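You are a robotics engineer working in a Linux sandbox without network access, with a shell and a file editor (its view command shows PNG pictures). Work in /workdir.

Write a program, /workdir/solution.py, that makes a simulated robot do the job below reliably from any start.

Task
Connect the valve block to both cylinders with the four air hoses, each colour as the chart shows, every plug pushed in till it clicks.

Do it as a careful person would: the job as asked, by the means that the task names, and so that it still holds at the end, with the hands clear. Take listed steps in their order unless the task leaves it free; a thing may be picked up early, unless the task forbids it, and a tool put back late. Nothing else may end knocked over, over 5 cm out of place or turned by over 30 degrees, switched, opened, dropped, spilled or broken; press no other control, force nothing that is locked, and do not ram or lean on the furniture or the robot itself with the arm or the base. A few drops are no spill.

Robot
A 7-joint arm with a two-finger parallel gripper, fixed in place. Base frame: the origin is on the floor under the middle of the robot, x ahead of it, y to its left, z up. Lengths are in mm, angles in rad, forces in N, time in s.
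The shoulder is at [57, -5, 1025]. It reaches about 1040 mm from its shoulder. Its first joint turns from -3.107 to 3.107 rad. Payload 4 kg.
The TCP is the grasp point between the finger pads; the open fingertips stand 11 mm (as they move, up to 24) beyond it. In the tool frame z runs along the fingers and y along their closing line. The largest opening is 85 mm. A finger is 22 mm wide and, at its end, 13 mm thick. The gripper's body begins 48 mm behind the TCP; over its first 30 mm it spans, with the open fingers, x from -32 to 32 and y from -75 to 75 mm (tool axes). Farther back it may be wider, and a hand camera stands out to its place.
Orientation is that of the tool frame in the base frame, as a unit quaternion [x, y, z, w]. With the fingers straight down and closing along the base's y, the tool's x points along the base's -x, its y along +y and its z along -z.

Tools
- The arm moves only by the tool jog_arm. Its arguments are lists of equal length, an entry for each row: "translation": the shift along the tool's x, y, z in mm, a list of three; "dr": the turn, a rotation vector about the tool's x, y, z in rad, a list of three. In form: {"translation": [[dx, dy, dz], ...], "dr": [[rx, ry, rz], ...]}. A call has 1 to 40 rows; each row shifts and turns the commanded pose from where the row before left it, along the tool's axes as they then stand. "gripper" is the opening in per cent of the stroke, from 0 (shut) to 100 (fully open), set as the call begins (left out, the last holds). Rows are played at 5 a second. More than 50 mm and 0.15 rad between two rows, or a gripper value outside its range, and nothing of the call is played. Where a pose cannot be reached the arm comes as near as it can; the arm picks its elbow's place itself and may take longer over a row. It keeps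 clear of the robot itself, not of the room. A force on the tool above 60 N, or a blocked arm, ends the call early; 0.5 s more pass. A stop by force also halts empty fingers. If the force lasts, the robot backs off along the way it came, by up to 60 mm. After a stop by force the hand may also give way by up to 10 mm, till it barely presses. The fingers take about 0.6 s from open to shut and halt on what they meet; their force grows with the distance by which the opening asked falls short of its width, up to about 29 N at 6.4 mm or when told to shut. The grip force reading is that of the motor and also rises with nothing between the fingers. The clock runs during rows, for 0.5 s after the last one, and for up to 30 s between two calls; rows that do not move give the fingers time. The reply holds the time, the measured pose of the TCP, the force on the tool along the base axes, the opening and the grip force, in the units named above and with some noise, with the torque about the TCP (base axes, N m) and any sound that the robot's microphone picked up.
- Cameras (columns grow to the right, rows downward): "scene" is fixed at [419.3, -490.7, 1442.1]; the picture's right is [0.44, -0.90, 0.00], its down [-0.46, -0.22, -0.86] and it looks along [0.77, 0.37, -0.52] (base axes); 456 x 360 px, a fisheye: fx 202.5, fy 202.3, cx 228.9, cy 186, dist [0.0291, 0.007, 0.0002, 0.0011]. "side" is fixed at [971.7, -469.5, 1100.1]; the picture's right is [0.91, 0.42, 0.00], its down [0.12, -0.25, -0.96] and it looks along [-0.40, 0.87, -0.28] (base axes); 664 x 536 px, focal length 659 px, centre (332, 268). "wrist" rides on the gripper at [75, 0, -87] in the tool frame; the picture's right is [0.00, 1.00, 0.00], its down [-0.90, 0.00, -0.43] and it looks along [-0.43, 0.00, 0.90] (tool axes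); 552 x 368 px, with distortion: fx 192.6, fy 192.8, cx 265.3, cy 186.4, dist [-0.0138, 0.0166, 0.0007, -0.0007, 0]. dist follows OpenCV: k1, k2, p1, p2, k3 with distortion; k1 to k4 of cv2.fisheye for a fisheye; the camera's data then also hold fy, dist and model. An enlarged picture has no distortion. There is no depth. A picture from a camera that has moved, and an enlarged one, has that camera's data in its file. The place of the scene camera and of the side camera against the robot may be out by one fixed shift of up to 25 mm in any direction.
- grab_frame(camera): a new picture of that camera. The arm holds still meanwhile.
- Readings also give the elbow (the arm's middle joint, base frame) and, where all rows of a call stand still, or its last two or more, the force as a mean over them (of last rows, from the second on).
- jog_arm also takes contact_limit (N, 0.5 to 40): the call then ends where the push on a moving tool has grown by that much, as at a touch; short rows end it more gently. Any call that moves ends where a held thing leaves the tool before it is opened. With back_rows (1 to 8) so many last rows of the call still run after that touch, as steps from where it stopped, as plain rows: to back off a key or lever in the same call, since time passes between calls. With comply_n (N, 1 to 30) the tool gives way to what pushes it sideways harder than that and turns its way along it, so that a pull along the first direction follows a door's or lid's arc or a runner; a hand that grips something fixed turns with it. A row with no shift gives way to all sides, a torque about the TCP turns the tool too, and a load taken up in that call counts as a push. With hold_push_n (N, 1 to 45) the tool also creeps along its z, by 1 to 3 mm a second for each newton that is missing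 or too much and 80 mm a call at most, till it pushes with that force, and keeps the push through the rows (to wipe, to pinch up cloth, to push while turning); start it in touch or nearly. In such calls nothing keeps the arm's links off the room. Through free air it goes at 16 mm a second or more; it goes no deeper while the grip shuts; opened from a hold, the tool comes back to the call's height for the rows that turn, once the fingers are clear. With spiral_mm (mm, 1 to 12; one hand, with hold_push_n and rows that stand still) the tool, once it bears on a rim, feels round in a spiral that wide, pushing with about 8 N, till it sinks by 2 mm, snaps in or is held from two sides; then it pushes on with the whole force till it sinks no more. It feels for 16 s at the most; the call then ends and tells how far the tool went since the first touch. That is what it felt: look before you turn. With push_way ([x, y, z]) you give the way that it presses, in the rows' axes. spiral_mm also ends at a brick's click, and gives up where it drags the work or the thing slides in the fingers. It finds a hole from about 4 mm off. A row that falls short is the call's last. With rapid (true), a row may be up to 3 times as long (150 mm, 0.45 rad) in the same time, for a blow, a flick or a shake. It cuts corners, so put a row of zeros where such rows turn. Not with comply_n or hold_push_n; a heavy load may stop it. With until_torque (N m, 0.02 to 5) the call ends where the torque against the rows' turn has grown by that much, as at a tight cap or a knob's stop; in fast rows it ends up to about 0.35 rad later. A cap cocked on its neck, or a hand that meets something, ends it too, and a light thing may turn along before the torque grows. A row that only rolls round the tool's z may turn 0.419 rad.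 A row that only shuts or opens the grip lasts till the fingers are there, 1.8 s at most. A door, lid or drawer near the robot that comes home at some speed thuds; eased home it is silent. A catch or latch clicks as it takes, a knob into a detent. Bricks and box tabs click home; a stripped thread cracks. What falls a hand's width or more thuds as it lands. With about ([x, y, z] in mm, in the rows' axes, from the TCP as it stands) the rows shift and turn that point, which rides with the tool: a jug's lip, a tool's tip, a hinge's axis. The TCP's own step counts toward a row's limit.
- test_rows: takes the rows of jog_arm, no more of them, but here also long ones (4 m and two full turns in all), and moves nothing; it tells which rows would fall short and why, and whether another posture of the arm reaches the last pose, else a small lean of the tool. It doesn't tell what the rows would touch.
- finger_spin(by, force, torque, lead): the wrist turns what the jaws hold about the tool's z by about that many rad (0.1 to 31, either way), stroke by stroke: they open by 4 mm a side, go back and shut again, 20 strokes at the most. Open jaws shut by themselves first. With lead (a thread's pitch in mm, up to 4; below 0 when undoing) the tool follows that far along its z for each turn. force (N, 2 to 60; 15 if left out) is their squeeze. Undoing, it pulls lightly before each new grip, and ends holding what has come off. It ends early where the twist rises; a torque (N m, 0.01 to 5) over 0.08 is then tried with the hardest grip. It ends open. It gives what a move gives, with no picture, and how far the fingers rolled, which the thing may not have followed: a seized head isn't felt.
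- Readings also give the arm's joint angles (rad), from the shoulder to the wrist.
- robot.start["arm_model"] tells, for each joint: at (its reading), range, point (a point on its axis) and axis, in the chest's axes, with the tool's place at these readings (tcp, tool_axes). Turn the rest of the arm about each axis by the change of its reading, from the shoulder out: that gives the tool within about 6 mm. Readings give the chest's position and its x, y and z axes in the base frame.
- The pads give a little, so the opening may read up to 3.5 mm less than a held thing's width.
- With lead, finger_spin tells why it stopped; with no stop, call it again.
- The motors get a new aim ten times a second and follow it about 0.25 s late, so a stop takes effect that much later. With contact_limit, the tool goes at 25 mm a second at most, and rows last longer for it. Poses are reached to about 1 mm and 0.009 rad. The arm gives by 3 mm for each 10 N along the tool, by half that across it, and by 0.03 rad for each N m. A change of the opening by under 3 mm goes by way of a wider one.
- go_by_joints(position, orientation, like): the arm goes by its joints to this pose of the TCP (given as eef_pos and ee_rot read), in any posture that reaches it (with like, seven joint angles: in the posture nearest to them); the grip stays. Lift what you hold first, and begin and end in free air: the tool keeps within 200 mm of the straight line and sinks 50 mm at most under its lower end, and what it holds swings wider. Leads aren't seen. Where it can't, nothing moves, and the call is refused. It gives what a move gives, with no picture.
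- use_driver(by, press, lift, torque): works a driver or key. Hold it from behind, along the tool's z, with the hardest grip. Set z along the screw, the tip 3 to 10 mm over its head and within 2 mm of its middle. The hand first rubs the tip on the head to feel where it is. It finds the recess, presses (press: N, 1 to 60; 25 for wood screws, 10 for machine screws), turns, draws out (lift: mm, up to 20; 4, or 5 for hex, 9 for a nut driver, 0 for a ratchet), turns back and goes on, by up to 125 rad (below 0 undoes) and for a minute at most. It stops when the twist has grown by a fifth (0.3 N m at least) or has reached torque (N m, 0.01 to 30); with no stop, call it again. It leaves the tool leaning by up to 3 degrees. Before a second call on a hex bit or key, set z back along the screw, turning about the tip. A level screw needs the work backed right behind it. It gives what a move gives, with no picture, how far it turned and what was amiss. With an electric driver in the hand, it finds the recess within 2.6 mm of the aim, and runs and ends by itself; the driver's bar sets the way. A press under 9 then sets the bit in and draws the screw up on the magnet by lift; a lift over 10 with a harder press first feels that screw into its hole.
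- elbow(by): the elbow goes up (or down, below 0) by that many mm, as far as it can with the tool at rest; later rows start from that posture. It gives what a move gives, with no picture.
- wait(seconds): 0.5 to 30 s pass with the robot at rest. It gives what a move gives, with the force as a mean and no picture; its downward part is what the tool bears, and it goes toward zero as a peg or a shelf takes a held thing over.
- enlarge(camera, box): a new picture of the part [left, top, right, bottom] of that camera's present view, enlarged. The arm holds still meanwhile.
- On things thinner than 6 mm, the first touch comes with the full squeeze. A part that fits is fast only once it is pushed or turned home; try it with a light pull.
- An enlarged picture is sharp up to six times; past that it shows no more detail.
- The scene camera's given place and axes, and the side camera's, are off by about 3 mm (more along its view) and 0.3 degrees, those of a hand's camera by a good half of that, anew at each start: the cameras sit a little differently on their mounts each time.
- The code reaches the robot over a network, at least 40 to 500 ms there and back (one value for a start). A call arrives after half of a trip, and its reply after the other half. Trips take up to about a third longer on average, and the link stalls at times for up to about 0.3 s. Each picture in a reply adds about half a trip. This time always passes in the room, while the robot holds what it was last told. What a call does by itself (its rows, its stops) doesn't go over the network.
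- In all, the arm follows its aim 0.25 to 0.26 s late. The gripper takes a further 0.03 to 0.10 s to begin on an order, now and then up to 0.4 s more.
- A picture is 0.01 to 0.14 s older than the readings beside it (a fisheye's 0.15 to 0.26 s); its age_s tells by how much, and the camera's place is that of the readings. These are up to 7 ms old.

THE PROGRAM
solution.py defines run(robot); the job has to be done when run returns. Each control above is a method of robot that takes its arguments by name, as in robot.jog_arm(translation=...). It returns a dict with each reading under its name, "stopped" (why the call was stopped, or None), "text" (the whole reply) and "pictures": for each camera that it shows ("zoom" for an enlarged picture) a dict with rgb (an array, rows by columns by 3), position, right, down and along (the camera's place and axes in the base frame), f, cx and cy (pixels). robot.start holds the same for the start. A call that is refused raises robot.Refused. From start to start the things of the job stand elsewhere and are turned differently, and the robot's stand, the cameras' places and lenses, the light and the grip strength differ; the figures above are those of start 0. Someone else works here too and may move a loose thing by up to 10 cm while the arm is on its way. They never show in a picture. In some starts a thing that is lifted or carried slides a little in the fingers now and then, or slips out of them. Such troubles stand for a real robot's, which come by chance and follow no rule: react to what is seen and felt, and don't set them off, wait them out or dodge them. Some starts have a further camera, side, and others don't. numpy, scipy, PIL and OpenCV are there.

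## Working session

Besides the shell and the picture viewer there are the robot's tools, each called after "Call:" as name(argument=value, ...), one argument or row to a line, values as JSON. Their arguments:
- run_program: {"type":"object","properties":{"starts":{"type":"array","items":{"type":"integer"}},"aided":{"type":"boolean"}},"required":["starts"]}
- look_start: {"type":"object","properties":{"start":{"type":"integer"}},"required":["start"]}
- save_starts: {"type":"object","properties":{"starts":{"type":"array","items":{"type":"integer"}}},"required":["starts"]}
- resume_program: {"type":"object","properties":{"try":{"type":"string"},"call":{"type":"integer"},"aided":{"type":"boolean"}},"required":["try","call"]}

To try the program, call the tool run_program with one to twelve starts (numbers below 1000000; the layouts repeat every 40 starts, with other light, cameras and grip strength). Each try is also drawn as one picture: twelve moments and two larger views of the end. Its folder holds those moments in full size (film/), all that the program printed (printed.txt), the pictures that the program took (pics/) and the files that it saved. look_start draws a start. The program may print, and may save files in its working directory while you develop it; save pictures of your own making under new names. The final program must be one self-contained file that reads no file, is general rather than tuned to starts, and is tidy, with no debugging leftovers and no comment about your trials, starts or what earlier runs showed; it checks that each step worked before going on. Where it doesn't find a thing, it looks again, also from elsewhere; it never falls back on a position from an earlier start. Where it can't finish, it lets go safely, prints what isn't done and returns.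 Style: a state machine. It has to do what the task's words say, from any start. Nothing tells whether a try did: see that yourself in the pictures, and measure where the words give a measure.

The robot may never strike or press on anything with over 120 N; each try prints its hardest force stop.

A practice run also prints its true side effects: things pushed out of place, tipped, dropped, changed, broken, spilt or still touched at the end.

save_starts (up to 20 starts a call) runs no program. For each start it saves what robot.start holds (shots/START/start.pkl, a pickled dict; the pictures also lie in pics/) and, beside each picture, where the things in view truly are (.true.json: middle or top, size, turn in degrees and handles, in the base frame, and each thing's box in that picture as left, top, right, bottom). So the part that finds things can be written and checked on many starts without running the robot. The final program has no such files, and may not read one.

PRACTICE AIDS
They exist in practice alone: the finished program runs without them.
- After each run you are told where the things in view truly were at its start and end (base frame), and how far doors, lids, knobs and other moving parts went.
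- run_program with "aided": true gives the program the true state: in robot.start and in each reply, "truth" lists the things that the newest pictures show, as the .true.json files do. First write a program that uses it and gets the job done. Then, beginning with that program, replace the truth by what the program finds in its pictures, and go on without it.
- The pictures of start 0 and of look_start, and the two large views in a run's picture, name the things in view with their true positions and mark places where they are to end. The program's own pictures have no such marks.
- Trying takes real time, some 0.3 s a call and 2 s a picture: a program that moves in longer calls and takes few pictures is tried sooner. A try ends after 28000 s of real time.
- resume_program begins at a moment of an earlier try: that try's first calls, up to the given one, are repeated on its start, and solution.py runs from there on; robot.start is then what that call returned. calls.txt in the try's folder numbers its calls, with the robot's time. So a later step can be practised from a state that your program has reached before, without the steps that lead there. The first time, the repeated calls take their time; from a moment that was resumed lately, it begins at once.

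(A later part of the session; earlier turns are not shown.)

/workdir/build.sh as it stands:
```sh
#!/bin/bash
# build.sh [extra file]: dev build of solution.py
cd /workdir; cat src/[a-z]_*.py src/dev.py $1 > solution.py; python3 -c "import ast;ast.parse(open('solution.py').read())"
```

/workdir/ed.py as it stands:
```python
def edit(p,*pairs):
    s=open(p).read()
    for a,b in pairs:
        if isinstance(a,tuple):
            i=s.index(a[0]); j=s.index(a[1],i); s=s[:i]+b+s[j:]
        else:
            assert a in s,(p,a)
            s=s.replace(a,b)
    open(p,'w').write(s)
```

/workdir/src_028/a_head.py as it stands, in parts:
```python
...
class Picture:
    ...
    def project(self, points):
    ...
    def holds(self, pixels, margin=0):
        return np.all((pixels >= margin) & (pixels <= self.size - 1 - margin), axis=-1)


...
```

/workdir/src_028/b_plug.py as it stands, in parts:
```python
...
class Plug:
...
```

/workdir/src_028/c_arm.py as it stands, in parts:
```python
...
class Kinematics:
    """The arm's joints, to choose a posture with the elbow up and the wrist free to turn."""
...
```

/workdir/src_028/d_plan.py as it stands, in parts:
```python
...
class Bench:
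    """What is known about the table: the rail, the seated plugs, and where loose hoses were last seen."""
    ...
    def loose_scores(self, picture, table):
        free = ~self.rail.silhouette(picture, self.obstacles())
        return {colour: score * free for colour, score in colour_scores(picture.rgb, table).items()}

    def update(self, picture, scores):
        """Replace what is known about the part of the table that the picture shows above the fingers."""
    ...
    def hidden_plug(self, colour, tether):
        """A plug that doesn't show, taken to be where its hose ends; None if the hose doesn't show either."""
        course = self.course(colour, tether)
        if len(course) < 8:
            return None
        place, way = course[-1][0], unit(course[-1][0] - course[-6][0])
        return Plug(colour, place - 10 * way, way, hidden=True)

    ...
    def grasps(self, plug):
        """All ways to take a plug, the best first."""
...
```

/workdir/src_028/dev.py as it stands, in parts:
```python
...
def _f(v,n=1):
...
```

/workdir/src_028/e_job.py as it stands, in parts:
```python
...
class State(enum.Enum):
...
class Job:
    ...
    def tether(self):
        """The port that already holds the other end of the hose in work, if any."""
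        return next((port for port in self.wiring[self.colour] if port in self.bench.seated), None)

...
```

```bash
cd /workdir && sed -n 1,290p src/e_job.py
```

```text
# ---------------------------------------------------------------- the job

class State(enum.Enum):
    FIND_RAIL = enum.auto()
    MEASURE_PORTS = enum.auto()
    READ_CHART = enum.auto()
    SURVEY = enum.auto()
    CHOOSE = enum.auto()
    TRACE_HOSE = enum.auto()
    DRAW_IN = enum.auto()
    EXAMINE = enum.auto()
    GRASP = enum.auto()
    SHIFT = enum.auto()
    HOIST = enum.auto()
    CARRY = enum.auto()
    AIM = enum.auto()
    PUSH = enum.auto()
    TUG = enum.auto()
    RELEASE = enum.auto()
    BACK_OUT = enum.auto()
    PUT_DOWN = enum.auto()
    LET_GO = enum.auto()
    INSPECT = enum.auto()
    REGRASP = enum.auto()
    PARK = enum.auto()
    DONE = enum.auto()


VIEW_H, HOVER_H, CARRY_H, HANG_H = 280.0, 105.0, 100.0, 485.0
HANG_BACK = 85.0
STAND_OFF, ENTERED, SEATED_GAP = 26.0, 3.0, 6.0
PUSH_FORCES, TUG_FORCE = (12, 15, 18), 6
# A held plug sags, so it is aimed above the bore; after each miss by the next of these.
AIM_ABOVE = (0.6, 2.0, -1.0)
MOST_TRIES = 12


class Job:
    def __init__(self, robot):
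        self.arm = Arm(robot)
        self.kinematics = self.arm.kinematics
        self.table = table_colour(self.arm.wide.rgb)
        self.rail = self.bench = self.wiring = None
        self.tries, self.sweeps = Counter(), Counter()
        self.expected, self.vain = {}, {colour: [] for colour in COLOURS}
        self.colour = self.port = self.plug = self.landing = self.hold = self.held = self.mouth = None
        self.misses, self.found_in_port, self.doubtful, self.confirmed = 0, False, set(), set()
        self.lookouts = self.look_around()

    def run(self):
        state = State.FIND_RAIL
        while state is not State.DONE:
            trace("==", state.name, self.colour, self.port)  #DEV
            try:
                state = getattr(self, state.name.lower())()
            except self.arm.robot.Refused as why:
                print(f"Refused during {state.name}: {why}")
                state = State.DONE if state is State.PARK else State.PARK

    # ---- helpers

    def pose_at(self, u, w, h, turn=0.0, pitch=0.0):
        heading = self.rail.heading + turn
        return self.kinematics.within_reach(Pose(self.rail.world([u, w, h]), heading, lean_toward(heading, pitch)))

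    def at_height(self, pose, h):
        return self.kinematics.within_reach(pose.at_height(self.rail.table + h))

    def aloft(self, pose, h):
        """The pose at a height, turned back as far as the wrist needs it up there."""
        roll, limit = self.kinematics.roll(pose), np.interp(h, (150, 330), (ROLL_LIMIT, JOINT_ROLL))
        return self.at_height(Pose(pose.place, pose.heading - roll + np.clip(roll, -limit, limit)), h)

    def look_around(self):
        """Pictures of the table from ever new places."""
        arm = self.arm
        ahead, z = self.kinematics.azimuth(arm.tcp), max(arm.tcp[2], 1100.0)
        yield arm.wide
        for radius, side in itertools.product((340, 450), (0, 0.6, -0.6, 1.2, -1.2)):
            place = self.kinematics.shoulder * [1, 1, 0] + radius * level(ahead + side) + z * UP
            if arm.tcp[2] < z - 100:
                arm.move(arm.pose.at_height(z - 100))
            arm.jump(arm.nearest_turn(Pose(place, ahead + side), self.kinematics.roll(arm.pose)))
            arm.move(arm.pose, rest=1)
            yield arm.look("search")

    def open_ports(self, colour):
        return [port for port in self.wiring[colour] if port not in self.bench.seated]

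    def to_do(self):
        return [colour for colour in COLOURS if self.open_ports(colour) and self.tries[colour] < MOST_TRIES]

    def tether(self):
        """The port that already holds the other end of the hose in work, if any."""
        return next((port for port in self.wiring[self.colour] if port in self.bench.seated), None)

    def rise(self, h):
        if self.arm.pose.place[2] < self.rail.table + h - 1:
            self.arm.move(self.at_height(self.arm.pose, h))

    def travel(self, pose):
        """Take the empty hand to a pose high over the table, and get the elbow up on the way."""
        arm, roll = self.arm, self.kinematics.roll
        self.rise(200)
        if abs(arm.reply["joint angles"][2]) > 0.5 or abs(roll(arm.pose) - roll(pose)) > 2.5:
            arm.move(Pose(pose.place, pose.heading - roll(pose) + np.clip(roll(arm.pose), -2.5, 2.5), pose.lean))
            arm.jump(pose)
        return arm.move(arm.nearest_turn(pose, roll(pose)), rest=2, gripper=100)

    def scan(self, w, u=-40.0):
        """Look down on a stretch of the table and note what lies there."""
        self.travel(self.arm.nearest_turn(self.pose_at(u, np.clip(w, -380, 380), VIEW_H, np.pi)))
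        picture = self.arm.zoom(self.rail.world([u - 15, w, 0]), 1.5, "over")
        self.bench.update(picture, self.bench.loose_scores(picture, self.table))
        trace("seen", [p for c in COLOURS for p in self.bench.plugs[c]])  #DEV

    def lies_under(self, colour):
        """Whether another loose hose lies across this one."""
        for other in COLOURS:
            places = self.bench.touching(colour, other)
            if other != colour and len(self.open_ports(other)) == 2 and len(places) > 3:
                picture = self.arm.zoom(places.mean(0), 3.0, "cross")
                scores = self.bench.loose_scores(picture, self.table)
                below, above = (cuts(picture, scores, *pair, self.rail.table) for pair in ((colour, other), (other, colour)))
                trace("cuts", colour, other, below, above)  #DEV
                if below > above:
                    return True
        return False

    def ways(self, colour):
        """Ways to begin a hose, as (cost, colour, plug, port, landing of the far plug)."""
        bench, ways = self.bench, []
        plugs, loop = bench.plugs[colour][:2], PORT_W[list(self.wiring[colour])]
        buried = [plug for other in COLOURS if other != colour for plug in bench.plugs[other][:len(self.open_ports(other))]
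                  if loop.min() - 60 < self.rail.local(plug.place)[1] < loop.max() + 60]
        base = 0.1 * COLOURS.index(colour) + 0.8 * len(buried) + 1.5 * self.lies_under(colour) + 0.5 * self.tries[colour]
        for plug in plugs:
            taking = min((grasp.cost for grasp in bench.grasps(plug)), default=20)
            bend = sum(np.sign(np.cross(plug.axis, other.place - plug.place)[2]) for other in plugs)
            for side in (-1, 1):
                port = min(self.wiring[colour], key=lambda port: side * PORT_W[port])
                laying, *landing = bench.landing(colour, port, side, self.wiring)
                ways.append((base + taking + laying + 0.5 * (bend * side < 0), colour, plug, port, landing))
                trace("way", ways[-1][:4], base, laying, bend * side)  #DEV
        return ways

    def setback(self, grasp):
        """What speaks against a grasp after like ones have come to nothing."""
        return sum(0.5 * (other.width == grasp.width) + (np.linalg.norm(other.pose.place - grasp.pose.place) < 12)
                   for other in self.vain[self.colour] if other.direct == grasp.direct)

    def stand_off(self, heading):
        """The hand's pose with the held plug a little before its port, at the turn nearest to a heading."""
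        place = self.rail.ports[self.port] - (PLUG_TIP + STAND_OFF) * self.rail.axes[:, 0] + HOLD_DEPTH * UP
        return Pose(place, heading + wrap(self.rail.heading - heading))

    def swings(self, pose):
        """The turn of the wrist at a pose, and the swing from there to the port, that suit both arm and hose."""
        goal, roll = self.stand_off(pose.heading), self.kinematics.roll
        tether = self.tether()
        side = 0 if tether is None else np.sign(self.rail.local(pose.place)[1] - PORT_W[tether])
        natural = wrap(goal.heading - pose.heading + 1.3 * side) - 1.3 * side
        options = []
        for swing, turns in itertools.product((natural, natural - 2 * np.pi * np.sign(natural)), (-1, 0, 1)):
            start = self.arm.nearest_turn(pose, 2 * np.pi * turns)
            worst = max(abs(roll(start)), abs(roll(Pose(goal.place, start.heading + swing))))
            options.append((worst + 10 * (worst > ROLL_LIMIT) + 3 * abs(side) * (swing != natural), start, swing))
        return min(options, key=lambda option: option[0])[1:]

    def carried(self, *poses, **options):
        """Move with a plug in the hand; tells whether it is still there."""
        self.arm.move(*map(self.kinematics.within_reach, poses), **options)
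        return self.arm.gap > 0.6 * self.hold.width

    def look_at_hold(self):
        """Measure how the plug sits between the fingers; returns the picture."""
        arm = self.arm
        picture = arm.zoom(arm.tcp + arm.tool @ [-24, 0, HOLD_DEPTH], 3.6, "held")
        guess = Plug(self.colour, arm.tcp + arm.tool @ self.held.place, arm.tool @ self.held.axis)
        plug = fit_plug(picture, colour_scores(picture.rgb, self.table), guess, [6, 1.5, 3, 0.03, 0.2])
        self.held = Plug(self.colour, (plug.place - arm.tcp) @ arm.tool, plug.axis @ arm.tool, plug.misfit)
        trace("held", self.held.place, self.held.axis * 100, plug.misfit)  #DEV
        note("held", (len(_KEPT) - 1, plug.__dict__))  #DEV
        return picture

    def depth(self):
        """How far the held plug's tip is inside its port."""
        return (self.arm.tcp + self.arm.tool @ self.held.at(PLUG_TIP) - self.mouth) @ self.rail.axes[:, 0]

    # ---- states

    def find_rail(self):
        self.rail = next(filter(None, map(find_rail, self.lookouts)), None)
        _RAIL[0] = self.rail  #DEV
        return State.MEASURE_PORTS if self.rail else State.PARK

    def measure_ports(self):
        arm, sightings = self.arm, []
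        first = arm.nearest_turn(self.pose_at(-80, -130, VIEW_H, 0.5, 0.2), -np.pi + 0.5)
        arm.move(Pose(first.place, arm.pose.heading))
        arm.jump(first)
        for u, w, h, turn, pitch in ((-70, -160, 120, 0.45, 0.2), (-60, 0, 120, 0, 0.45), (-70, 160, 120, -0.3, 0.1)):
            arm.move(arm.nearest_turn(self.pose_at(u, w, h, turn, pitch), self.kinematics.roll(arm.pose)), rest=3)
            if not sightings:
                self.table = table_colour(arm.look("table").rgb)
            picture = arm.zoom(self.rail.world([0, 0.85 * w, PORT_H]), 2.2, "ports")
            sightings.append((picture, find_bores(picture, self.table, self.rail)))
        if sum(len(bores) >= 2 for _, bores in sightings) < 2:
            return State.FIND_RAIL
        rail, correction, miss = fit_rail(self.rail, sightings)
        if miss > 0.5:
            return State.FIND_RAIL
        self.rail, arm.correction = rail, correction
        self.bench = Bench(self.rail, self.kinematics)
        _RAIL[0] = self.rail  #DEV
        trace("rail", self.rail.origin, self.rail.heading, arm.correction[:3], 1000 * arm.correction[3:], miss)  #DEV
        note("rail", (self.rail.origin, self.rail.heading, arm.correction, self.table))  #DEV
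        return State.READ_CHART

    def read_chart(self):
        arm = self.arm
        for w, h, pitch in ((0, 280, 0.8), (-90, 250, 0.9), (90, 250, 0.9), (0, 200, 1.0)):
            arm.move(arm.nearest_turn(self.pose_at(-10, w, h, 0, pitch), self.kinematics.roll(arm.pose)), rest=2)
            picture = arm.look("chart")
            toward = picture.origin + 400 * locate_chart(picture, self.bench.loose_scores(picture, self.table))
            for times in (2.2, 1.7):
                self.wiring = read_wiring(arm.zoom(toward, times, "chartz"), self.rail)
                if self.wiring:
                    trace("wiring", self.wiring)  #DEV
                    return State.SURVEY
        return State.PARK

    def survey(self):
        self.scan(-330)
        self.scan(330)
        return State.CHOOSE

    def choose(self):
        """Pick the next plug and its port: the free end of a begun hose, else the hose that is easiest to begin."""
        bench, rail = self.bench, self.rail
        todo = self.to_do()
        if self.doubtful or not todo:
            return State.INSPECT
        colour = min(todo, key=lambda colour: (len(self.open_ports(colour)), colour != self.colour))
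        likely = [rail.local(plug.place)[1] for plug in bench.plugs[colour][:1]] or self.expected.get(colour, [])
        for w, u in [(w, -40) for w in likely] + list(itertools.product((0, 330, -330), (-40, -110))):
            self.scan(w, u)
            if bench.plugs[colour]:
                break
        else:
            self.colour = colour
            return State.TRACE_HOSE
        if len(self.open_ports(colour)) == 1:
            self.colour, self.plug, self.port = colour, bench.plugs[colour][0], self.open_ports(colour)[0]
        else:
            near = [other for other in todo if any(abs(rail.local(plug.place)[1] - w) < 260 for plug in bench.plugs[other])]
            ways = [way for other in {colour, *near} for way in self.ways(other)]
            _, self.colour, self.plug, self.port, self.landing = min(ways, key=lambda way: way[0])
        self.tries[self.colour] += 1
        return State.EXAMINE

    def trace_hose(self):
        """Follow a hose whose plug doesn't show to where it ends."""
        colour, tether = self.colour, self.tether()
        if tether is not None:
            self.scan(PORT_W[tether])
        self.plug, self.port = self.bench.hidden_plug(colour, tether), self.open_ports(colour)[0]
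        self.tries[colour] += 1 if self.plug else 4
        trace("end", self.plug)  #DEV
        if self.plug is None:
            return State.CHOOSE
        return State.DRAW_IN if tether is not None and self.rail.local(self.plug.place)[0] < EDGE_U + 30 else State.EXAMINE

    def draw_in(self):
        """Draw an end that hangs over the edge back onto the table, with the hose running between the fingers."""
        arm, rail, w0 = self.arm, self.rail, PORT_W[self.tether()]
        course = rail.local([place for place, _ in self.bench.course(self.colour, self.tether())])
        u, w, _ = course[np.argmax(course[:, 0] < LANE_U[0])]
        paths = {side: [(u, w), (u, w0 + side * 220), (LAY_U, w0 + side * 375)] for side in (1, -1)}

        def cost(side):
            places = rail.world([[*place, 0] for place in np.linspace(paths[side][:2], paths[side][1:], 8).reshape(-1, 2)])
            return (0.5 * np.mean(self.bench.distance_to_clutter(places, self.colour) < 25)
                    + 9 * (abs(paths[side][2][1]) > LANE_W) + self.sweeps[self.colour, side])

        side = min(paths, key=cost)
        self.sweeps[self.colour, side] += 1
        self.expected[self.colour] = [paths[side][2][1]]
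        poses = [arm.nearest_turn(self.pose_at(u, w, 26.5, np.pi)) for u, w in paths[side]]
```

```bash
cd /workdir && sed -n 290,560p src/e_job.py; cat src/dev.py; cat dbg30.py
```

```text
        poses = [arm.nearest_turn(self.pose_at(u, w, 26.5, np.pi)) for u, w in paths[side]]
        self.travel(self.at_height(poses[0], 200))
        arm.move(poses[0].shifted(50 * UP), gripper=100 * 30 / FULL_GAP)
        if arm.move(poses[0], step=4, contact_limit=4) or arm.tcp[2] < poses[0].place[2] + 3:
            arm.move(*poses[1:], step=10, contact_limit=8)
        return State.LET_GO

    def examine(self):
        """Look at the plug from close above, and decide how to take it."""
        arm, bench, plug = self.arm, self.bench, self.plug
        for _ in range(3):
            hover = Pose(plug.at(10), heading_of(plug.axis))
            h = next((h for h in np.arange(HOVER_H, VIEW_H, 10) if bench.room(self.at_height(hover, h), FULL_GAP) > 15), VIEW_H)
            hover, _ = self.swings(self.at_height(hover, h))
            arm.move(self.at_height(hover, max(h, arm.pose.place[2] - self.rail.table - 100)), hover, rest=2)
            picture = arm.zoom(plug.at(-5), 2.8, "plug")
            scores = bench.loose_scores(picture, self.table)
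            bench.update(picture, scores)
            near = min(bench.plugs[self.colour], key=lambda other: np.linalg.norm(other.place - plug.place), default=None)
            if near is None or not picture.holds(picture.project(near.place), 10):
                near = bench.hidden_plug(self.colour, self.tether())
            if near is None or not picture.holds(picture.project(near.place), 10):
                return State.CHOOSE
            moved = np.linalg.norm(near.place - plug.place) > 25 or near.axis @ plug.axis < 0.8
            plug = near
            if not moved:
                break
        if not plug.hidden:
            plug = fit_plug(picture, scores, plug, [3, 3, 4, 0.12, 0.15])
        trace("fit", near, plug)  #DEV
        note("plug", (len(_KEPT) - 1, plug.__dict__))  #DEV
        if plug.place[2] < self.rail.table + PLUG_RADIUS + 4:
            plug.place = picture.on_plane(picture.project(plug.place), self.rail.table + PLUG_RADIUS)[0]
        end = None if plug.hidden else bench.hidden_plug(self.colour, self.tether())
        options = [(grasp.cost + 3 * (other is end) + self.setback(grasp), other, grasp)
                   for other in filter(None, (plug, end)) for grasp in bench.grasps(other)]
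        if not options:
            return State.CHOOSE
        _, self.plug, self.hold = min(options, key=lambda option: option[0])
        trace("grasp", self.hold.pose, self.hold.gap, self.hold.width, self.hold.direct, self.hold.cost)  #DEV
        return State.GRASP

    def grasp(self):
        arm, hold = self.arm, self.hold
        self.vain[self.colour].append(hold)
        pose = self.swings(hold.pose)[0] if hold.direct else arm.nearest_turn(hold.pose)
        if abs(pose.heading - arm.pose.heading) > 0.5:
            self.rise(160)
        arm.move(self.at_height(pose, arm.pose.place[2] - self.rail.table), gripper=100 * hold.gap / FULL_GAP)
        if not arm.move(pose.shifted(50 * UP)) or not arm.settle(pose.shifted(22 * UP), 0.8):
            return State.LET_GO
        low = arm.pose.shifted(-22 * UP)
        if not (arm.move(low.shifted(7 * UP), step=4, contact_limit=4) and arm.move(low, step=2, rest=1, contact_limit=3)):
            arm.move(arm.pose.shifted(0.5 * UP), rest=1)
        short = arm.tcp[2] - pose.place[2]
        if short > 8:
            return State.LET_GO
        arm.grip(0)
        if not hold.width - 3.8 < arm.gap < hold.width + 4:
            return State.LET_GO
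        self.held = Plug(self.colour, np.array([*((self.plug.place - arm.tcp) @ arm.tool * [1, 0, 1])]), self.plug.axis @ arm.tool * [1, 0, 1])
        if not hold.direct or short > 3.5 or arm.gap > hold.width + 0.6:
            return State.SHIFT
        self.misses = 0
        return State.HOIST if self.tether() is None else State.CARRY

    def shift(self):
        """Move a plug that lies badly to a free place nearby."""
        arm = self.arm
        pose = self.bench.free_place(self.plug, arm.pose, self.tether())
        trace("shift", pose)  #DEV
        back = -35 * self.plug.hidden * level(heading_of(self.plug.axis))
        if pose and self.carried(arm.pose.shifted(8 * UP), arm.pose.shifted(back + 28 * UP), pose.shifted(28 * UP),
                                 step=12, turn=0.1, contact_limit=8):
            arm.move(arm.pose.at_height(pose.place[2]), step=3, contact_limit=3)
        return State.LET_GO

    def hoist(self):
        """Lift the whole hose, turn it toward the rail, and lay it out with its far plug at the landing."""
        arm, rail = self.arm, self.rail
        start, (touchdown, end) = arm.pose, self.landing
        goal = self.stand_off(start.heading + self.swings(start)[1])
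        u, w, _ = rail.local(start.place + 70 * level(start.heading))
        high = self.aloft(Pose(rail.world([np.clip(u, -140, -40), np.clip(w, -420, 420), 0]), start.heading), HANG_H)
        heading = self.aloft(Pose(touchdown, goal.heading), HANG_H).heading
        over = self.aloft(Pose(touchdown + HANG_BACK * level(heading), heading), HANG_H)
        across = [self.aloft(high.toward(over, part), HANG_H) for part in (0.25, 0.5, 0.75, 1)]
        down = [self.aloft(over.toward(goal, np.sin(angle)), CARRY_H + 340 * np.cos(angle))
                for angle in np.linspace(0, np.pi / 2, 7)]
        self.bench.forget(self.colour)
        self.expected[self.colour] = [w]
        if not self.carried(start.shifted(30 * UP), start.toward(high, 0.3).at_height(rail.table + 150), high, step=20):
            return State.LET_GO
        self.expected[self.colour] = [rail.local(end)[1]]
        if self.carried(*across, step=18, turn=0.1, rest=4) and self.carried(*down, step=18):
            return State.AIM
        return State.LET_GO

    def carry(self):
        """Bring the second plug of a hose to its port."""
        arm = self.arm
        start = arm.pose
        goal = self.stand_off(start.heading + self.swings(start)[1])
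        over = self.at_height(goal.shifted(-15 * self.rail.axes[:, 0]), CARRY_H)
        h = CARRY_H
        while h < 200 and min(self.bench.room(self.at_height(start.toward(over, part), h), 15) for part in np.linspace(0, 1, 12)) < 10:
            h += 10
        self.bench.forget(self.colour)
        self.expected[self.colour] = [PORT_W[self.port]]
        if not self.carried(start.shifted(30 * UP), self.at_height(start.toward(over, 0.1), h), self.at_height(over, h), over,
                            step=20, turn=0.1, contact_limit=7):
            return State.LET_GO
        return State.PUT_DOWN if arm.reply["stopped"] else State.AIM

    def aim(self):
        """Hold the plug level before its port, look at both, and line them up."""
        arm, rail = self.arm, self.rail
        inward = rail.axes[:, 0]

        def presenting(mouth, distance):
            pitch = np.clip(np.arcsin(self.held.axis[2]), -0.04, 0.45)
            pose = Pose(mouth, self.stand_off(arm.pose.heading).heading, lean_toward(rail.heading, pitch))
            return pose.shifted(-distance * inward - pose.rotation.apply(self.held.at(PLUG_TIP)))

        for _ in range(3):
            if not self.carried(presenting(rail.ports[self.port], STAND_OFF), step=15, rest=3):
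                return State.LET_GO
            tip = self.held.at(PLUG_TIP)
            picture = self.look_at_hold()
            x, _, z = self.held.place
            if self.held.misfit > 0.55 or not (-9 < x < 5 and z < 23 and -0.14 < self.held.axis[2] < 0.5):
                return State.PUT_DOWN
            if np.linalg.norm(self.held.at(PLUG_TIP) - tip) < 1.8:
                break
        self.mouth = rail.ports[self.port]
        bores = find_bores(picture, self.table, rail, 4.0)
        if self.port in bores:
            ray = picture.rays(bores[self.port])[0]
            self.mouth = picture.origin + ray * (ray @ (self.mouth - picture.origin))
        arm.settle(presenting(self.mouth + AIM_ABOVE[self.misses] * UP, 4.0), 0.6)
        self.found_in_port = False
        return State.PUSH if arm.gap > 9 else State.LET_GO

    def push(self):
        """Push the plug in till it clicks, rocking it so that it doesn't jam."""
        arm, inward = self.arm, self.rail.axes[:, 0]
        if self.depth() < ENTERED:
            arm.move(arm.pose.shifted((9 - self.depth()) * inward), step=2.5, rest=2, contact_limit=10)
        trace("depth", self.depth())  #DEV
        if self.depth() < ENTERED:
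            return State.BACK_OUT
        for force in PUSH_FORCES:
            if not arm.clicked and arm.gap > 9:
                arm.bear(inward, force, self.held.place)
        trace("pull", self.depth(), arm.force @ inward, arm.clicked)  #DEV
        return State.RELEASE if arm.clicked else State.TUG

    def tug(self):
        """Try a plug that hasn't clicked with a light pull: one that was found in its port may have been home before."""
        arm, inward, deepest = self.arm, self.rail.axes[:, 0], self.depth()
        arm.bear(-inward, TUG_FORCE)
        holds = deepest - self.depth() < 4 and arm.force @ inward > TUG_FORCE / 2
        trace("MISS tug", deepest, self.depth(), arm.force @ inward, self.found_in_port, holds)  #DEV
        if self.depth() < ENTERED:
            return State.BACK_OUT
        arm.bear(inward, PUSH_FORCES[0])
        if arm.clicked or (holds and self.found_in_port):
            return State.RELEASE
        arm.bear(inward, 1)
        self.doubtful.add(self.port)
        return State.LET_GO

    def release(self):
        """Take the load off a plug that is home, and note it."""
        self.arm.bear(self.rail.axes[:, 0], 2)
        self.bench.seated[self.port], self.vain[self.colour] = self.colour, []
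        return State.LET_GO

    def back_out(self):
        """Draw back a plug that hasn't gone in, to aim it anew."""
        arm = self.arm
        trace("MISS", self.depth(), arm.force @ self.rail.axes)  #DEV
        back = max(STAND_OFF + self.depth(), 0) * self.rail.axes[:, 0]
        if not arm.move(arm.pose.shifted(-back), step=3, contact_limit=16) or arm.gap < 9:
            self.doubtful.add(self.port)
            return State.LET_GO
        self.misses += 1
        return State.AIM if self.misses < len(AIM_ABOVE) else State.PUT_DOWN

    def put_down(self):
        """Lay a badly held plug on the table, to take it anew."""
        arm = self.arm
        plug = Plug(self.colour, arm.tcp + arm.tool @ self.held.place, arm.tool @ self.held.axis)
        pose = self.bench.free_place(plug, arm.pose, self.tether())
        if pose:
            self.expected[self.colour] = [self.rail.local(pose.place)[1]]
            pose = pose.at_height(max(pose.place[2], self.rail.table + 25))
            if self.carried(self.at_height(arm.pose, 80), self.at_height(pose, 80), pose.shifted(20 * UP), step=15):
                arm.move(pose, step=3, contact_limit=3)
        return State.LET_GO

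    def let_go(self):
        arm = self.arm
        arm.grip(max(arm.gap + 11, 16))
        arm.move(self.kinematics.within_reach(arm.pose.shifted(45 * UP)), step=15)
        return State.CHOOSE

    def inspect(self):
        """Look whether each plug that has clicked is still home, and whether a doubtful one sticks in its port."""
        arm, rail, seated = self.arm, self.rail, self.bench.seated
        colours = {port: colour for colour, ports in self.wiring.items() for port in ports}
        self.confirmed = set()
        for group in ((0, 1), (2, 3, 4, 5), (6, 7)):
            ports, w = [port for port in group if port in seated or port in self.doubtful], PORT_W[list(group)].mean()
            if not ports:
                continue
            self.travel(arm.nearest_turn(self.pose_at(-50, w, 190, np.pi)))
            picture = arm.zoom(rail.world([-15, w, PORT_H]), 3.0, "seat")
            scores = colour_scores(picture.rgb, self.table)
            for port in ports:
                plug = plug_in_port(picture, scores, rail, port, colours[port])
                trace("seat", port, plug)  #DEV
                if plug and port in seated and rail.local(plug.at(SLEEVE_FRONT))[0] > -SEATED_GAP:
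                    self.confirmed.add(port)
                    continue
                seated.pop(port, None)
                self.doubtful.discard(port)
                if plug and self.tries[plug.colour] < MOST_TRIES:
                    self.colour, self.port, self.plug = plug.colour, port, plug
                    return State.REGRASP
        return State.CHOOSE if self.to_do() else State.PARK

    def regrasp(self):
        """Take hold of a plug that sticks half in its port."""
        arm = self.arm
        self.tries[self.colour] += 3
        pose = arm.nearest_turn(Pose(self.plug.at(-2) + HOLD_DEPTH * UP, self.rail.heading))
        self.travel(self.at_height(pose, 200))
        arm.move(pose.shifted(35 * UP), gripper=100 * 25 / FULL_GAP)
        arm.settle(pose.shifted(28 * UP), 0.8)
        if arm.move(arm.pose.shifted(-28 * UP), step=4, rest=1, contact_limit=4):
            arm.grip(0)
        if not 11 < arm.gap < 16.5:
            self.doubtful.add(self.port)
            return State.LET_GO
        self.held = Plug(self.colour, (self.plug.place - arm.tcp) @ arm.tool, self.plug.axis @ arm.tool)
        self.mouth, self.misses = self.rail.ports[self.port], 0
        self.found_in_port = True
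        return State.PUSH

    def park(self):
        """Leave the hand open and clear, and tell what isn't done."""
        if self.bench:
            self.arm.grip(self.arm.gap + 11)
            self.rise(VIEW_H)
        if not self.wiring:
            print("Not done: nothing is connected; the", "chart could not be read." if self.bench else "ports were not found.")
            return State.DONE
        missing = [f"{colour} hose to {PORT_NAMES[port]}" for colour, ports in self.wiring.items()
                   for port in ports if port not in self.confirmed]
        print("Not done: " + ", ".join(missing) if missing else "All four hoses are connected as the chart shows.")
        print(list(self.tries.values()))  #DEV
        return State.DONE


def run(robot):
    Job(robot).run()
import pickle as _pk, time as _tm
_KEPT={}; _LOG=open('log.txt','w') if __name__!='offline' else None
def keep(name,picture,arm,reply):
    if name and _LOG:
        k='%03d_%s'%(len(_KEPT),name); _KEPT[k]=1
        d=dict(picture.__dict__,tcp=arm.tcp,tool=arm.tool,truth=reply.get('truth'),gap=arm.gap)
        _pk.dump((k,d),open('pics.pkl','ab')); trace('pic',k)
def note(name,obj):
    if _LOG: _pk.dump((name,obj),open('notes.pkl','ab'))
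_RAIL=[None]
def _f(v,n=1):
    if isinstance(v,np.ndarray): return '['+' '.join('%.*f'%(n,x) for x in v.ravel())+']'
    if isinstance(v,(float,np.floating)): return '%.2f'%v
    if type(v).__name__=='Pose':
        r=_RAIL[0]
        return 'P(%s %.0f l%.2f)'%(_f(r.local(v.place) if r else v.place),np.degrees(v.heading-(r.heading if r else 0)),np.linalg.norm(v.lean))
    if type(v).__name__=='Plug':
        r=_RAIL[0]
        return '%s(%s h%.0f s%.0f m%.2f)'%(v.colour,_f(r.local(v.place)),np.degrees(wrap(heading_of(v.axis)-r.heading)),np.degrees(np.arcsin(v.axis[2])),v.misfit)
    if isinstance(v,(list,tuple)): return '('+' '.join(_f(x) for x in v)+')'
    return str(v)
def trace(*a):
    if a[0] in('move','jump'):
        o=a[3]; ex=[l for l in o['text'].split('\n') if l.split(':')[0] not in ('t','eef_pos','ee_rot','force','moment','finger_gap','grasp_force','joint angles','elbow','chest position','chest axes',"joints allow a turn about the tool's z of",'mean force')]
        A=_RAIL[0].axes if _RAIL[0] else np.eye(3)
        if 'hold_push_n' in a[2] or a[2].get('contact_limit') in(10,20):
            ex.insert(0,'rot%s M%s'%(_f(100*(Rotation.from_quat(o['ee_rot'])*Pose(0,_RAIL[0].heading).rotation.inv()).as_rotvec()@A,0),_f(100*np.array(o['moment'])@A,0)))
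        a=list(a); a[2]={k:v for k,v in a[2].items() if k!='push_way'}
        s='  %.0f %s %s %s err%s F%s gap %.1f q3 %.1f q7 %.2f %s'%(o['t'],a[0],_f(a[1]),a[2] or '',_f(np.array(o['eef_pos'])-a[1].place),_f(np.array(o.get('mean force',o['force']))@(_RAIL[0].axes if _RAIL[0] else np.eye(3))),o['finger_gap'],o['joint angles'][2],o['joint angles'][6],' | '.join(e[:330] for e in ex))
    else: s=' '.join(_f(x) for x in a)
    if _LOG: _LOG.write(s+'\n'); _LOG.flush()
    else: print(s)
FIT=[0]
import devlib,glob,sys,pickle
devlib.load(globals())
r='runs/027_start30'; P=pics(r); N=dict(n for n in devlib.notes(r) if n[0]=='rail'); o,h,c,table=N['rail']
rail=Rail(o,h); _RAIL[0]=rail
st=pickle.load(open(glob.glob('shots/30/start.pkl')[0],'rb'))
b=Bench(rail,Kinematics(st)); b.seated={0:'yellow',4:'yellow',1:'red'}
for k,p in P.items():
    if 36<=int(k[:3])<=42:
        b.update(p,b.loose_scores(p,table)); c=b.course('red',1)
        print(k,_f(b.plugs['red']),len(c),_f(b.hidden_plug('red',1)))
print(rail.local([x for x,_ in c]).round()[:,:2].tolist())
ims=[]
for k in('039_over','040_over','041_over','042_plug'):
    p=P[k]; im=p.rgb.copy(); print(p.tool.T@p.axes, p.matrix.ravel()[[0,2,5]])
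    for x,y in p.project(b.points['red'])[::8].astype(int): cv2.circle(im,(int(x),int(y)),1,(0,0,255),-1)
    ims.append(im)
devlib.view(ims,2,700,466)
```

```bash
cd /workdir && cat > tmp/e1.py <<'EOF'
from ed import edit
edit('src/e_job.py',
('''            near = min(bench.plugs[self.colour], key=lambda other: np.linalg.norm(other.place - plug.place), default=None)
            if near is None or not picture.holds(picture.project(near.place), 10):
                near = bench.hidden_plug(self.colour, self.tether())
            if near is None or not picture.holds(picture.project(near.place), 10):
                return State.CHOOSE
''',
'''            seen = sorted(bench.plugs[self.colour], key=lambda other: np.linalg.norm(other.place - plug.place))[:1]
            seen.append(bench.hidden_plug(self.colour, self.tether()))
            near = next((other for other in seen if other and picture.holds(picture.project(other.place), 10)),
                        Plug(self.colour, plug.place, plug.axis, hidden=True))
'''),
('0.5 * (bend * side < 0)','0.7 * (bend * side < 0)'))
EOF
PYTHONPATH=. python3 tmp/e1.py && ./build.sh && cat >> dbg30.py <<'EOF'
b=Bench(rail,Kinematics(st)); b.seated={0:'yellow',4:'yellow',1:'red'}
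last=None
for k,p in P.items():
    if 36<=int(k[:3])<=42:
        if b.plugs['red']: last=b.plugs['red'][0]
        b.update(p,b.loose_scores(p,table))
print(_f(last))
if last:
    h=Plug('red',last.place,last.axis,hidden=True)
    for g in b.grasps(h)[:5]: print(_f(g.pose),g.gap,g.width,g.cost)
EOF
python3 dbg30.py; grep -n "== \|^end\|^fit\|^seen" runs/027_start30/log.txt | sed -n '60,110p' | cut -c1-200
```

```text
036_over () 44 red([-12.9 6.3 4.9] h-59 s0 m0.00)
037_over () 46 red([-12.4 -0.3 4.9] h-84 s0 m0.00)
038_over () 45 red([-12.5 1.1 4.9] h-78 s0 m0.00)
039_over () 49 red([-11.8 -0.4 4.9] h-92 s0 m0.00)
040_over () 48 red([-11.8 -0.1 4.9] h-88 s0 m0.00)
041_over (red([-39.7 -23.5 7.5] h-158 s0 m0.14)) 23 red([-133.6 60.2 4.9] h-88 s0 m0.00)
042_plug () 22 red([-133.8 64.8 4.9] h-96 s0 m0.00)
[[-59.0, 154.0], [-61.0, 148.0], [-63.0, 141.0], [-66.0, 135.0], [-70.0, 129.0], [-74.0, 124.0], [-79.0, 121.0], [-85.0, 118.0], [-91.0, 117.0], [-98.0, 115.0], [-105.0, 113.0], [-111.0, 110.0], [-116.0, 107.0], [-121.0, 102.0], [-125.0, 97.0], [-129.0, 91.0], [-132.0, 85.0], [-134.0, 79.0], [-136.0, 72.0], [-136.0, 65.0], [-136.0, 58.0], [-135.0, 55.0]]
[[ 0.   -0.9  -0.43]
 [ 1.    0.    0.  ]
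 [-0.   -0.43  0.9 ]] [289.4 261.2 221.5]
[[ 0.   -0.9  -0.43]
 [ 1.   -0.    0.  ]
 [-0.   -0.43  0.9 ]] [289.5 277.3 246.2]
[[ 0.   -0.9  -0.43]
 [ 1.   -0.    0.  ]
 [-0.   -0.43  0.9 ]] [289.5 275.7 248.5]
[[ 0.   -0.9  -0.43]
 [ 1.    0.    0.  ]
 [-0.   -0.43  0.9 ]] [538.  277.7 248.9]
red([-39.7 -23.5 7.5] h-158 s0 m0.14)
P([-65.0 40.5 23.8] -18 l0.00) 18.5 4.5 2.35
P([-65.0 40.5 23.8] -18 l0.00) 18.5 4.5 2.5
P([-92.7 44.2 23.8] -6 l0.00) 18.5 4.5 2.55
P([-92.7 44.2 23.8] 174 l0.00) 18.5 4.5 2.65
P([-92.7 44.2 23.8] -6 l0.00) 18.5 4.5 2.7
304:== EXAMINE red 2
311:fit red([-42.9 -35.2 4.9] h-111 s0 m0.00) red([-42.9 -35.2 4.9] h-111 s0 m0.00)
313:== GRASP red 2
325:== SHIFT red 2
329:== LET_GO red 2
332:== CHOOSE red 2
338:seen (green([-95.9 -387.9 7.5] h172 s0 m0.12) green([-100.5 -438.0 7.5] h172 s0 m0.24) blue([-154.0 408.4 7.5] h157 s0 m0.15) blue([-140.8 446.7 7.5] h157 s0 m0.16))
341:seen (green([-95.9 -387.9 7.5] h172 s0 m0.12) green([-100.5 -438.0 7.5] h172 s0 m0.24) blue([-154.0 408.4 7.5] h157 s0 m0.15) blue([-140.8 446.7 7.5] h157 s0 m0.16))
344:seen (green([-95.9 -387.9 7.5] h172 s0 m0.12) green([-100.5 -438.0 7.5] h172 s0 m0.24) blue([-154.0 408.4 7.5] h157 s0 m0.15) blue([-140.8 446.7 7.5] h157 s0 m0.16))
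347:seen (green([-95.9 -387.9 7.5] h172 s0 m0.12) green([-100.5 -438.0 7.5] h172 s0 m0.24) blue([-153.2 407.8 7.5] h157 s0 m0.28) blue([-140.8 446.0 7.5] h157 s0 m0.28))
350:seen (green([-95.9 -387.9 7.5] h172 s0 m0.12) green([-100.5 -438.0 7.5] h172 s0 m0.24) blue([-154.1 408.8 7.5] h157 s0 m0.20) blue([-140.7 446.0 7.5] h157 s0 m0.20))
353:seen (red([-39.7 -23.5 7.5] h-158 s0 m0.14) green([-97.2 -387.6 7.5] h180 s0 m0.24) green([-102.8 -438.5 7.5] h172 s0 m0.27) blue([-154.1 408.8 7.5] h157 s0 m0.20) blue([-140.7 446.0 7.5] h157 s0 
354:== EXAMINE red 2
357:== CHOOSE red 2
361:seen (green([-96.2 -388.1 7.5] h172 s0 m0.13) green([-102.8 -438.5 7.5] h172 s0 m0.27) blue([-154.1 408.8 7.5] h157 s0 m0.20) blue([-140.7 446.0 7.5] h157 s0 m0.20))
364:seen (green([-96.2 -388.1 7.5] h172 s0 m0.13) green([-102.8 -438.5 7.5] h172 s0 m0.27) blue([-154.1 408.8 7.5] h157 s0 m0.20) blue([-140.7 446.0 7.5] h157 s0 m0.20))
367:seen (green([-96.2 -388.1 7.5] h172 s0 m0.13) green([-102.8 -438.5 7.5] h172 s0 m0.27) blue([-154.1 408.8 7.5] h157 s0 m0.20) blue([-140.7 446.0 7.5] h157 s0 m0.20))
370:seen (green([-96.2 -388.1 7.5] h172 s0 m0.13) green([-102.8 -438.5 7.5] h172 s0 m0.27) blue([-140.9 446.2 7.5] h157 s0 m0.28) blue([-153.2 407.8 7.5] h157 s0 m0.30))
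373:seen (green([-96.2 -388.1 7.5] h172 s0 m0.13) green([-102.8 -438.5 7.5] h172 s0 m0.27) blue([-153.2 407.3 7.5] h157 s0 m0.19) blue([-140.0 445.9 7.5] h157 s0 m0.21))
376:seen (red([-39.9 -25.3 7.5] h-158 s0 m0.17) green([-98.1 -389.0 7.5] h172 s0 m0.22) green([-100.7 -438.0 7.5] h172 s0 m0.25) blue([-153.2 407.3 7.5] h157 s0 m0.19) blue([-140.0 445.9 7.5] h157 s0 
377:== EXAMINE red 2
380:== CHOOSE red 2
384:seen (green([-96.4 -388.4 7.5] h172 s0 m0.12) green([-100.7 -438.0 7.5] h172 s0 m0.25) blue([-153.2 407.3 7.5] h157 s0 m0.19) blue([-140.0 445.9 7.5] h157 s0 m0.21))
387:seen (green([-96.4 -388.4 7.5] h172 s0 m0.12) green([-100.7 -438.0 7.5] h172 s0 m0.25) blue([-153.2 407.3 7.5] h157 s0 m0.19) blue([-140.0 445.9 7.5] h157 s0 m0.21))
390:seen (green([-96.4 -388.4 7.5] h172 s0 m0.12) green([-100.7 -438.0 7.5] h172 s0 m0.25) blue([-153.2 407.3 7.5] h157 s0 m0.19) blue([-140.0 445.9 7.5] h157 s0 m0.21))
393:seen (green([-96.4 -388.4 7.5] h172 s0 m0.12) green([-100.7 -438.0 7.5] h172 s0 m0.25) blue([-142.1 447.6 7.5] h157 s0 m0.29) blue([-154.4 409.3 7.5] h157 s0 m0.32))
396:seen (green([-96.4 -388.4 7.5] h172 s0 m0.12) green([-100.7 -438.0 7.5] h172 s0 m0.25) blue([-140.5 446.0 7.5] h157 s0 m0.16) blue([-153.7 408.6 7.5] h157 s0 m0.21))
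399:seen (red([-38.6 -24.0 7.5] h-158 s0 m0.11) green([-101.8 -438.7 7.5] h172 s0 m0.19) green([-97.9 -389.3 7.5] h172 s0 m0.22) blue([-140.5 446.0 7.5] h157 s0 m0.16) blue([-153.7 408.6 7.5] h157 s0 
400:== EXAMINE red 2
403:== CHOOSE red 2
407:seen (green([-95.9 -388.3 7.5] h172 s0 m0.13) green([-101.8 -438.7 7.5] h172 s0 m0.19) blue([-140.5 446.0 7.5] h157 s0 m0.16) blue([-153.7 408.6 7.5] h157 s0 m0.21))
410:seen (green([-95.9 -388.3 7.5] h172 s0 m0.13) green([-101.8 -438.7 7.5] h172 s0 m0.19) blue([-140.5 446.0 7.5] h157 s0 m0.16) blue([-153.7 408.6 7.5] h157 s0 m0.21))
413:seen (green([-95.9 -388.3 7.5] h172 s0 m0.13) green([-101.8 -438.7 7.5] h172 s0 m0.19) blue([-140.5 446.0 7.5] h157 s0 m0.16) blue([-153.7 408.6 7.5] h157 s0 m0.21))
416:seen (green([-95.9 -388.3 7.5] h172 s0 m0.13) green([-101.8 -438.7 7.5] h172 s0 m0.19) blue([-153.8 407.9 7.5] h157 s0 m0.26) blue([-141.4 446.2 7.5] h157 s0 m0.29))
419:seen (green([-95.9 -388.3 7.5] h172 s0 m0.13) green([-101.8 -438.7 7.5] h172 s0 m0.19) blue([-153.7 408.5 7.5] h157 s0 m0.19) blue([-141.7 447.3 7.5] h157 s0 m0.20))
422:seen (red([-40.5 -25.2 7.5] h-158 s0 m0.15) green([-101.1 -439.2 7.5] h172 s0 m0.22) green([-97.1 -387.3 7.5] h180 s0 m0.26) blue([-153.7 408.5 7.5] h157 s0 m0.19) blue([-141.7 447.3 7.5] h157 s0 
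423:== EXAMINE red 2
426:== CHOOSE red 2
430:seen (green([-101.9 -438.6 7.5] h172 s0 m0.21) green([-97.8 -389.3 7.5] h172 s0 m0.23) blue([-153.7 408.5 7.5] h157 s0 m0.19) blue([-141.7 447.3 7.5] h157 s0 m0.20))
435:== EXAMINE green 5
438:fit green([-102.5 -438.2 7.5] h180 s0 m0.02) green([-101.8 -438.9 6.2] h175 s1 m0.10)
440:== GRASP green 5
449:== HOIST green 5
453:== AIM green 5
462:== PUSH green 5
467:== TUG green 5
472:== LET_GO green 5
475:== CHOOSE green 5
476:== INSPECT green 5
489:== REGRASP green 5
501:== PUSH green 5
```

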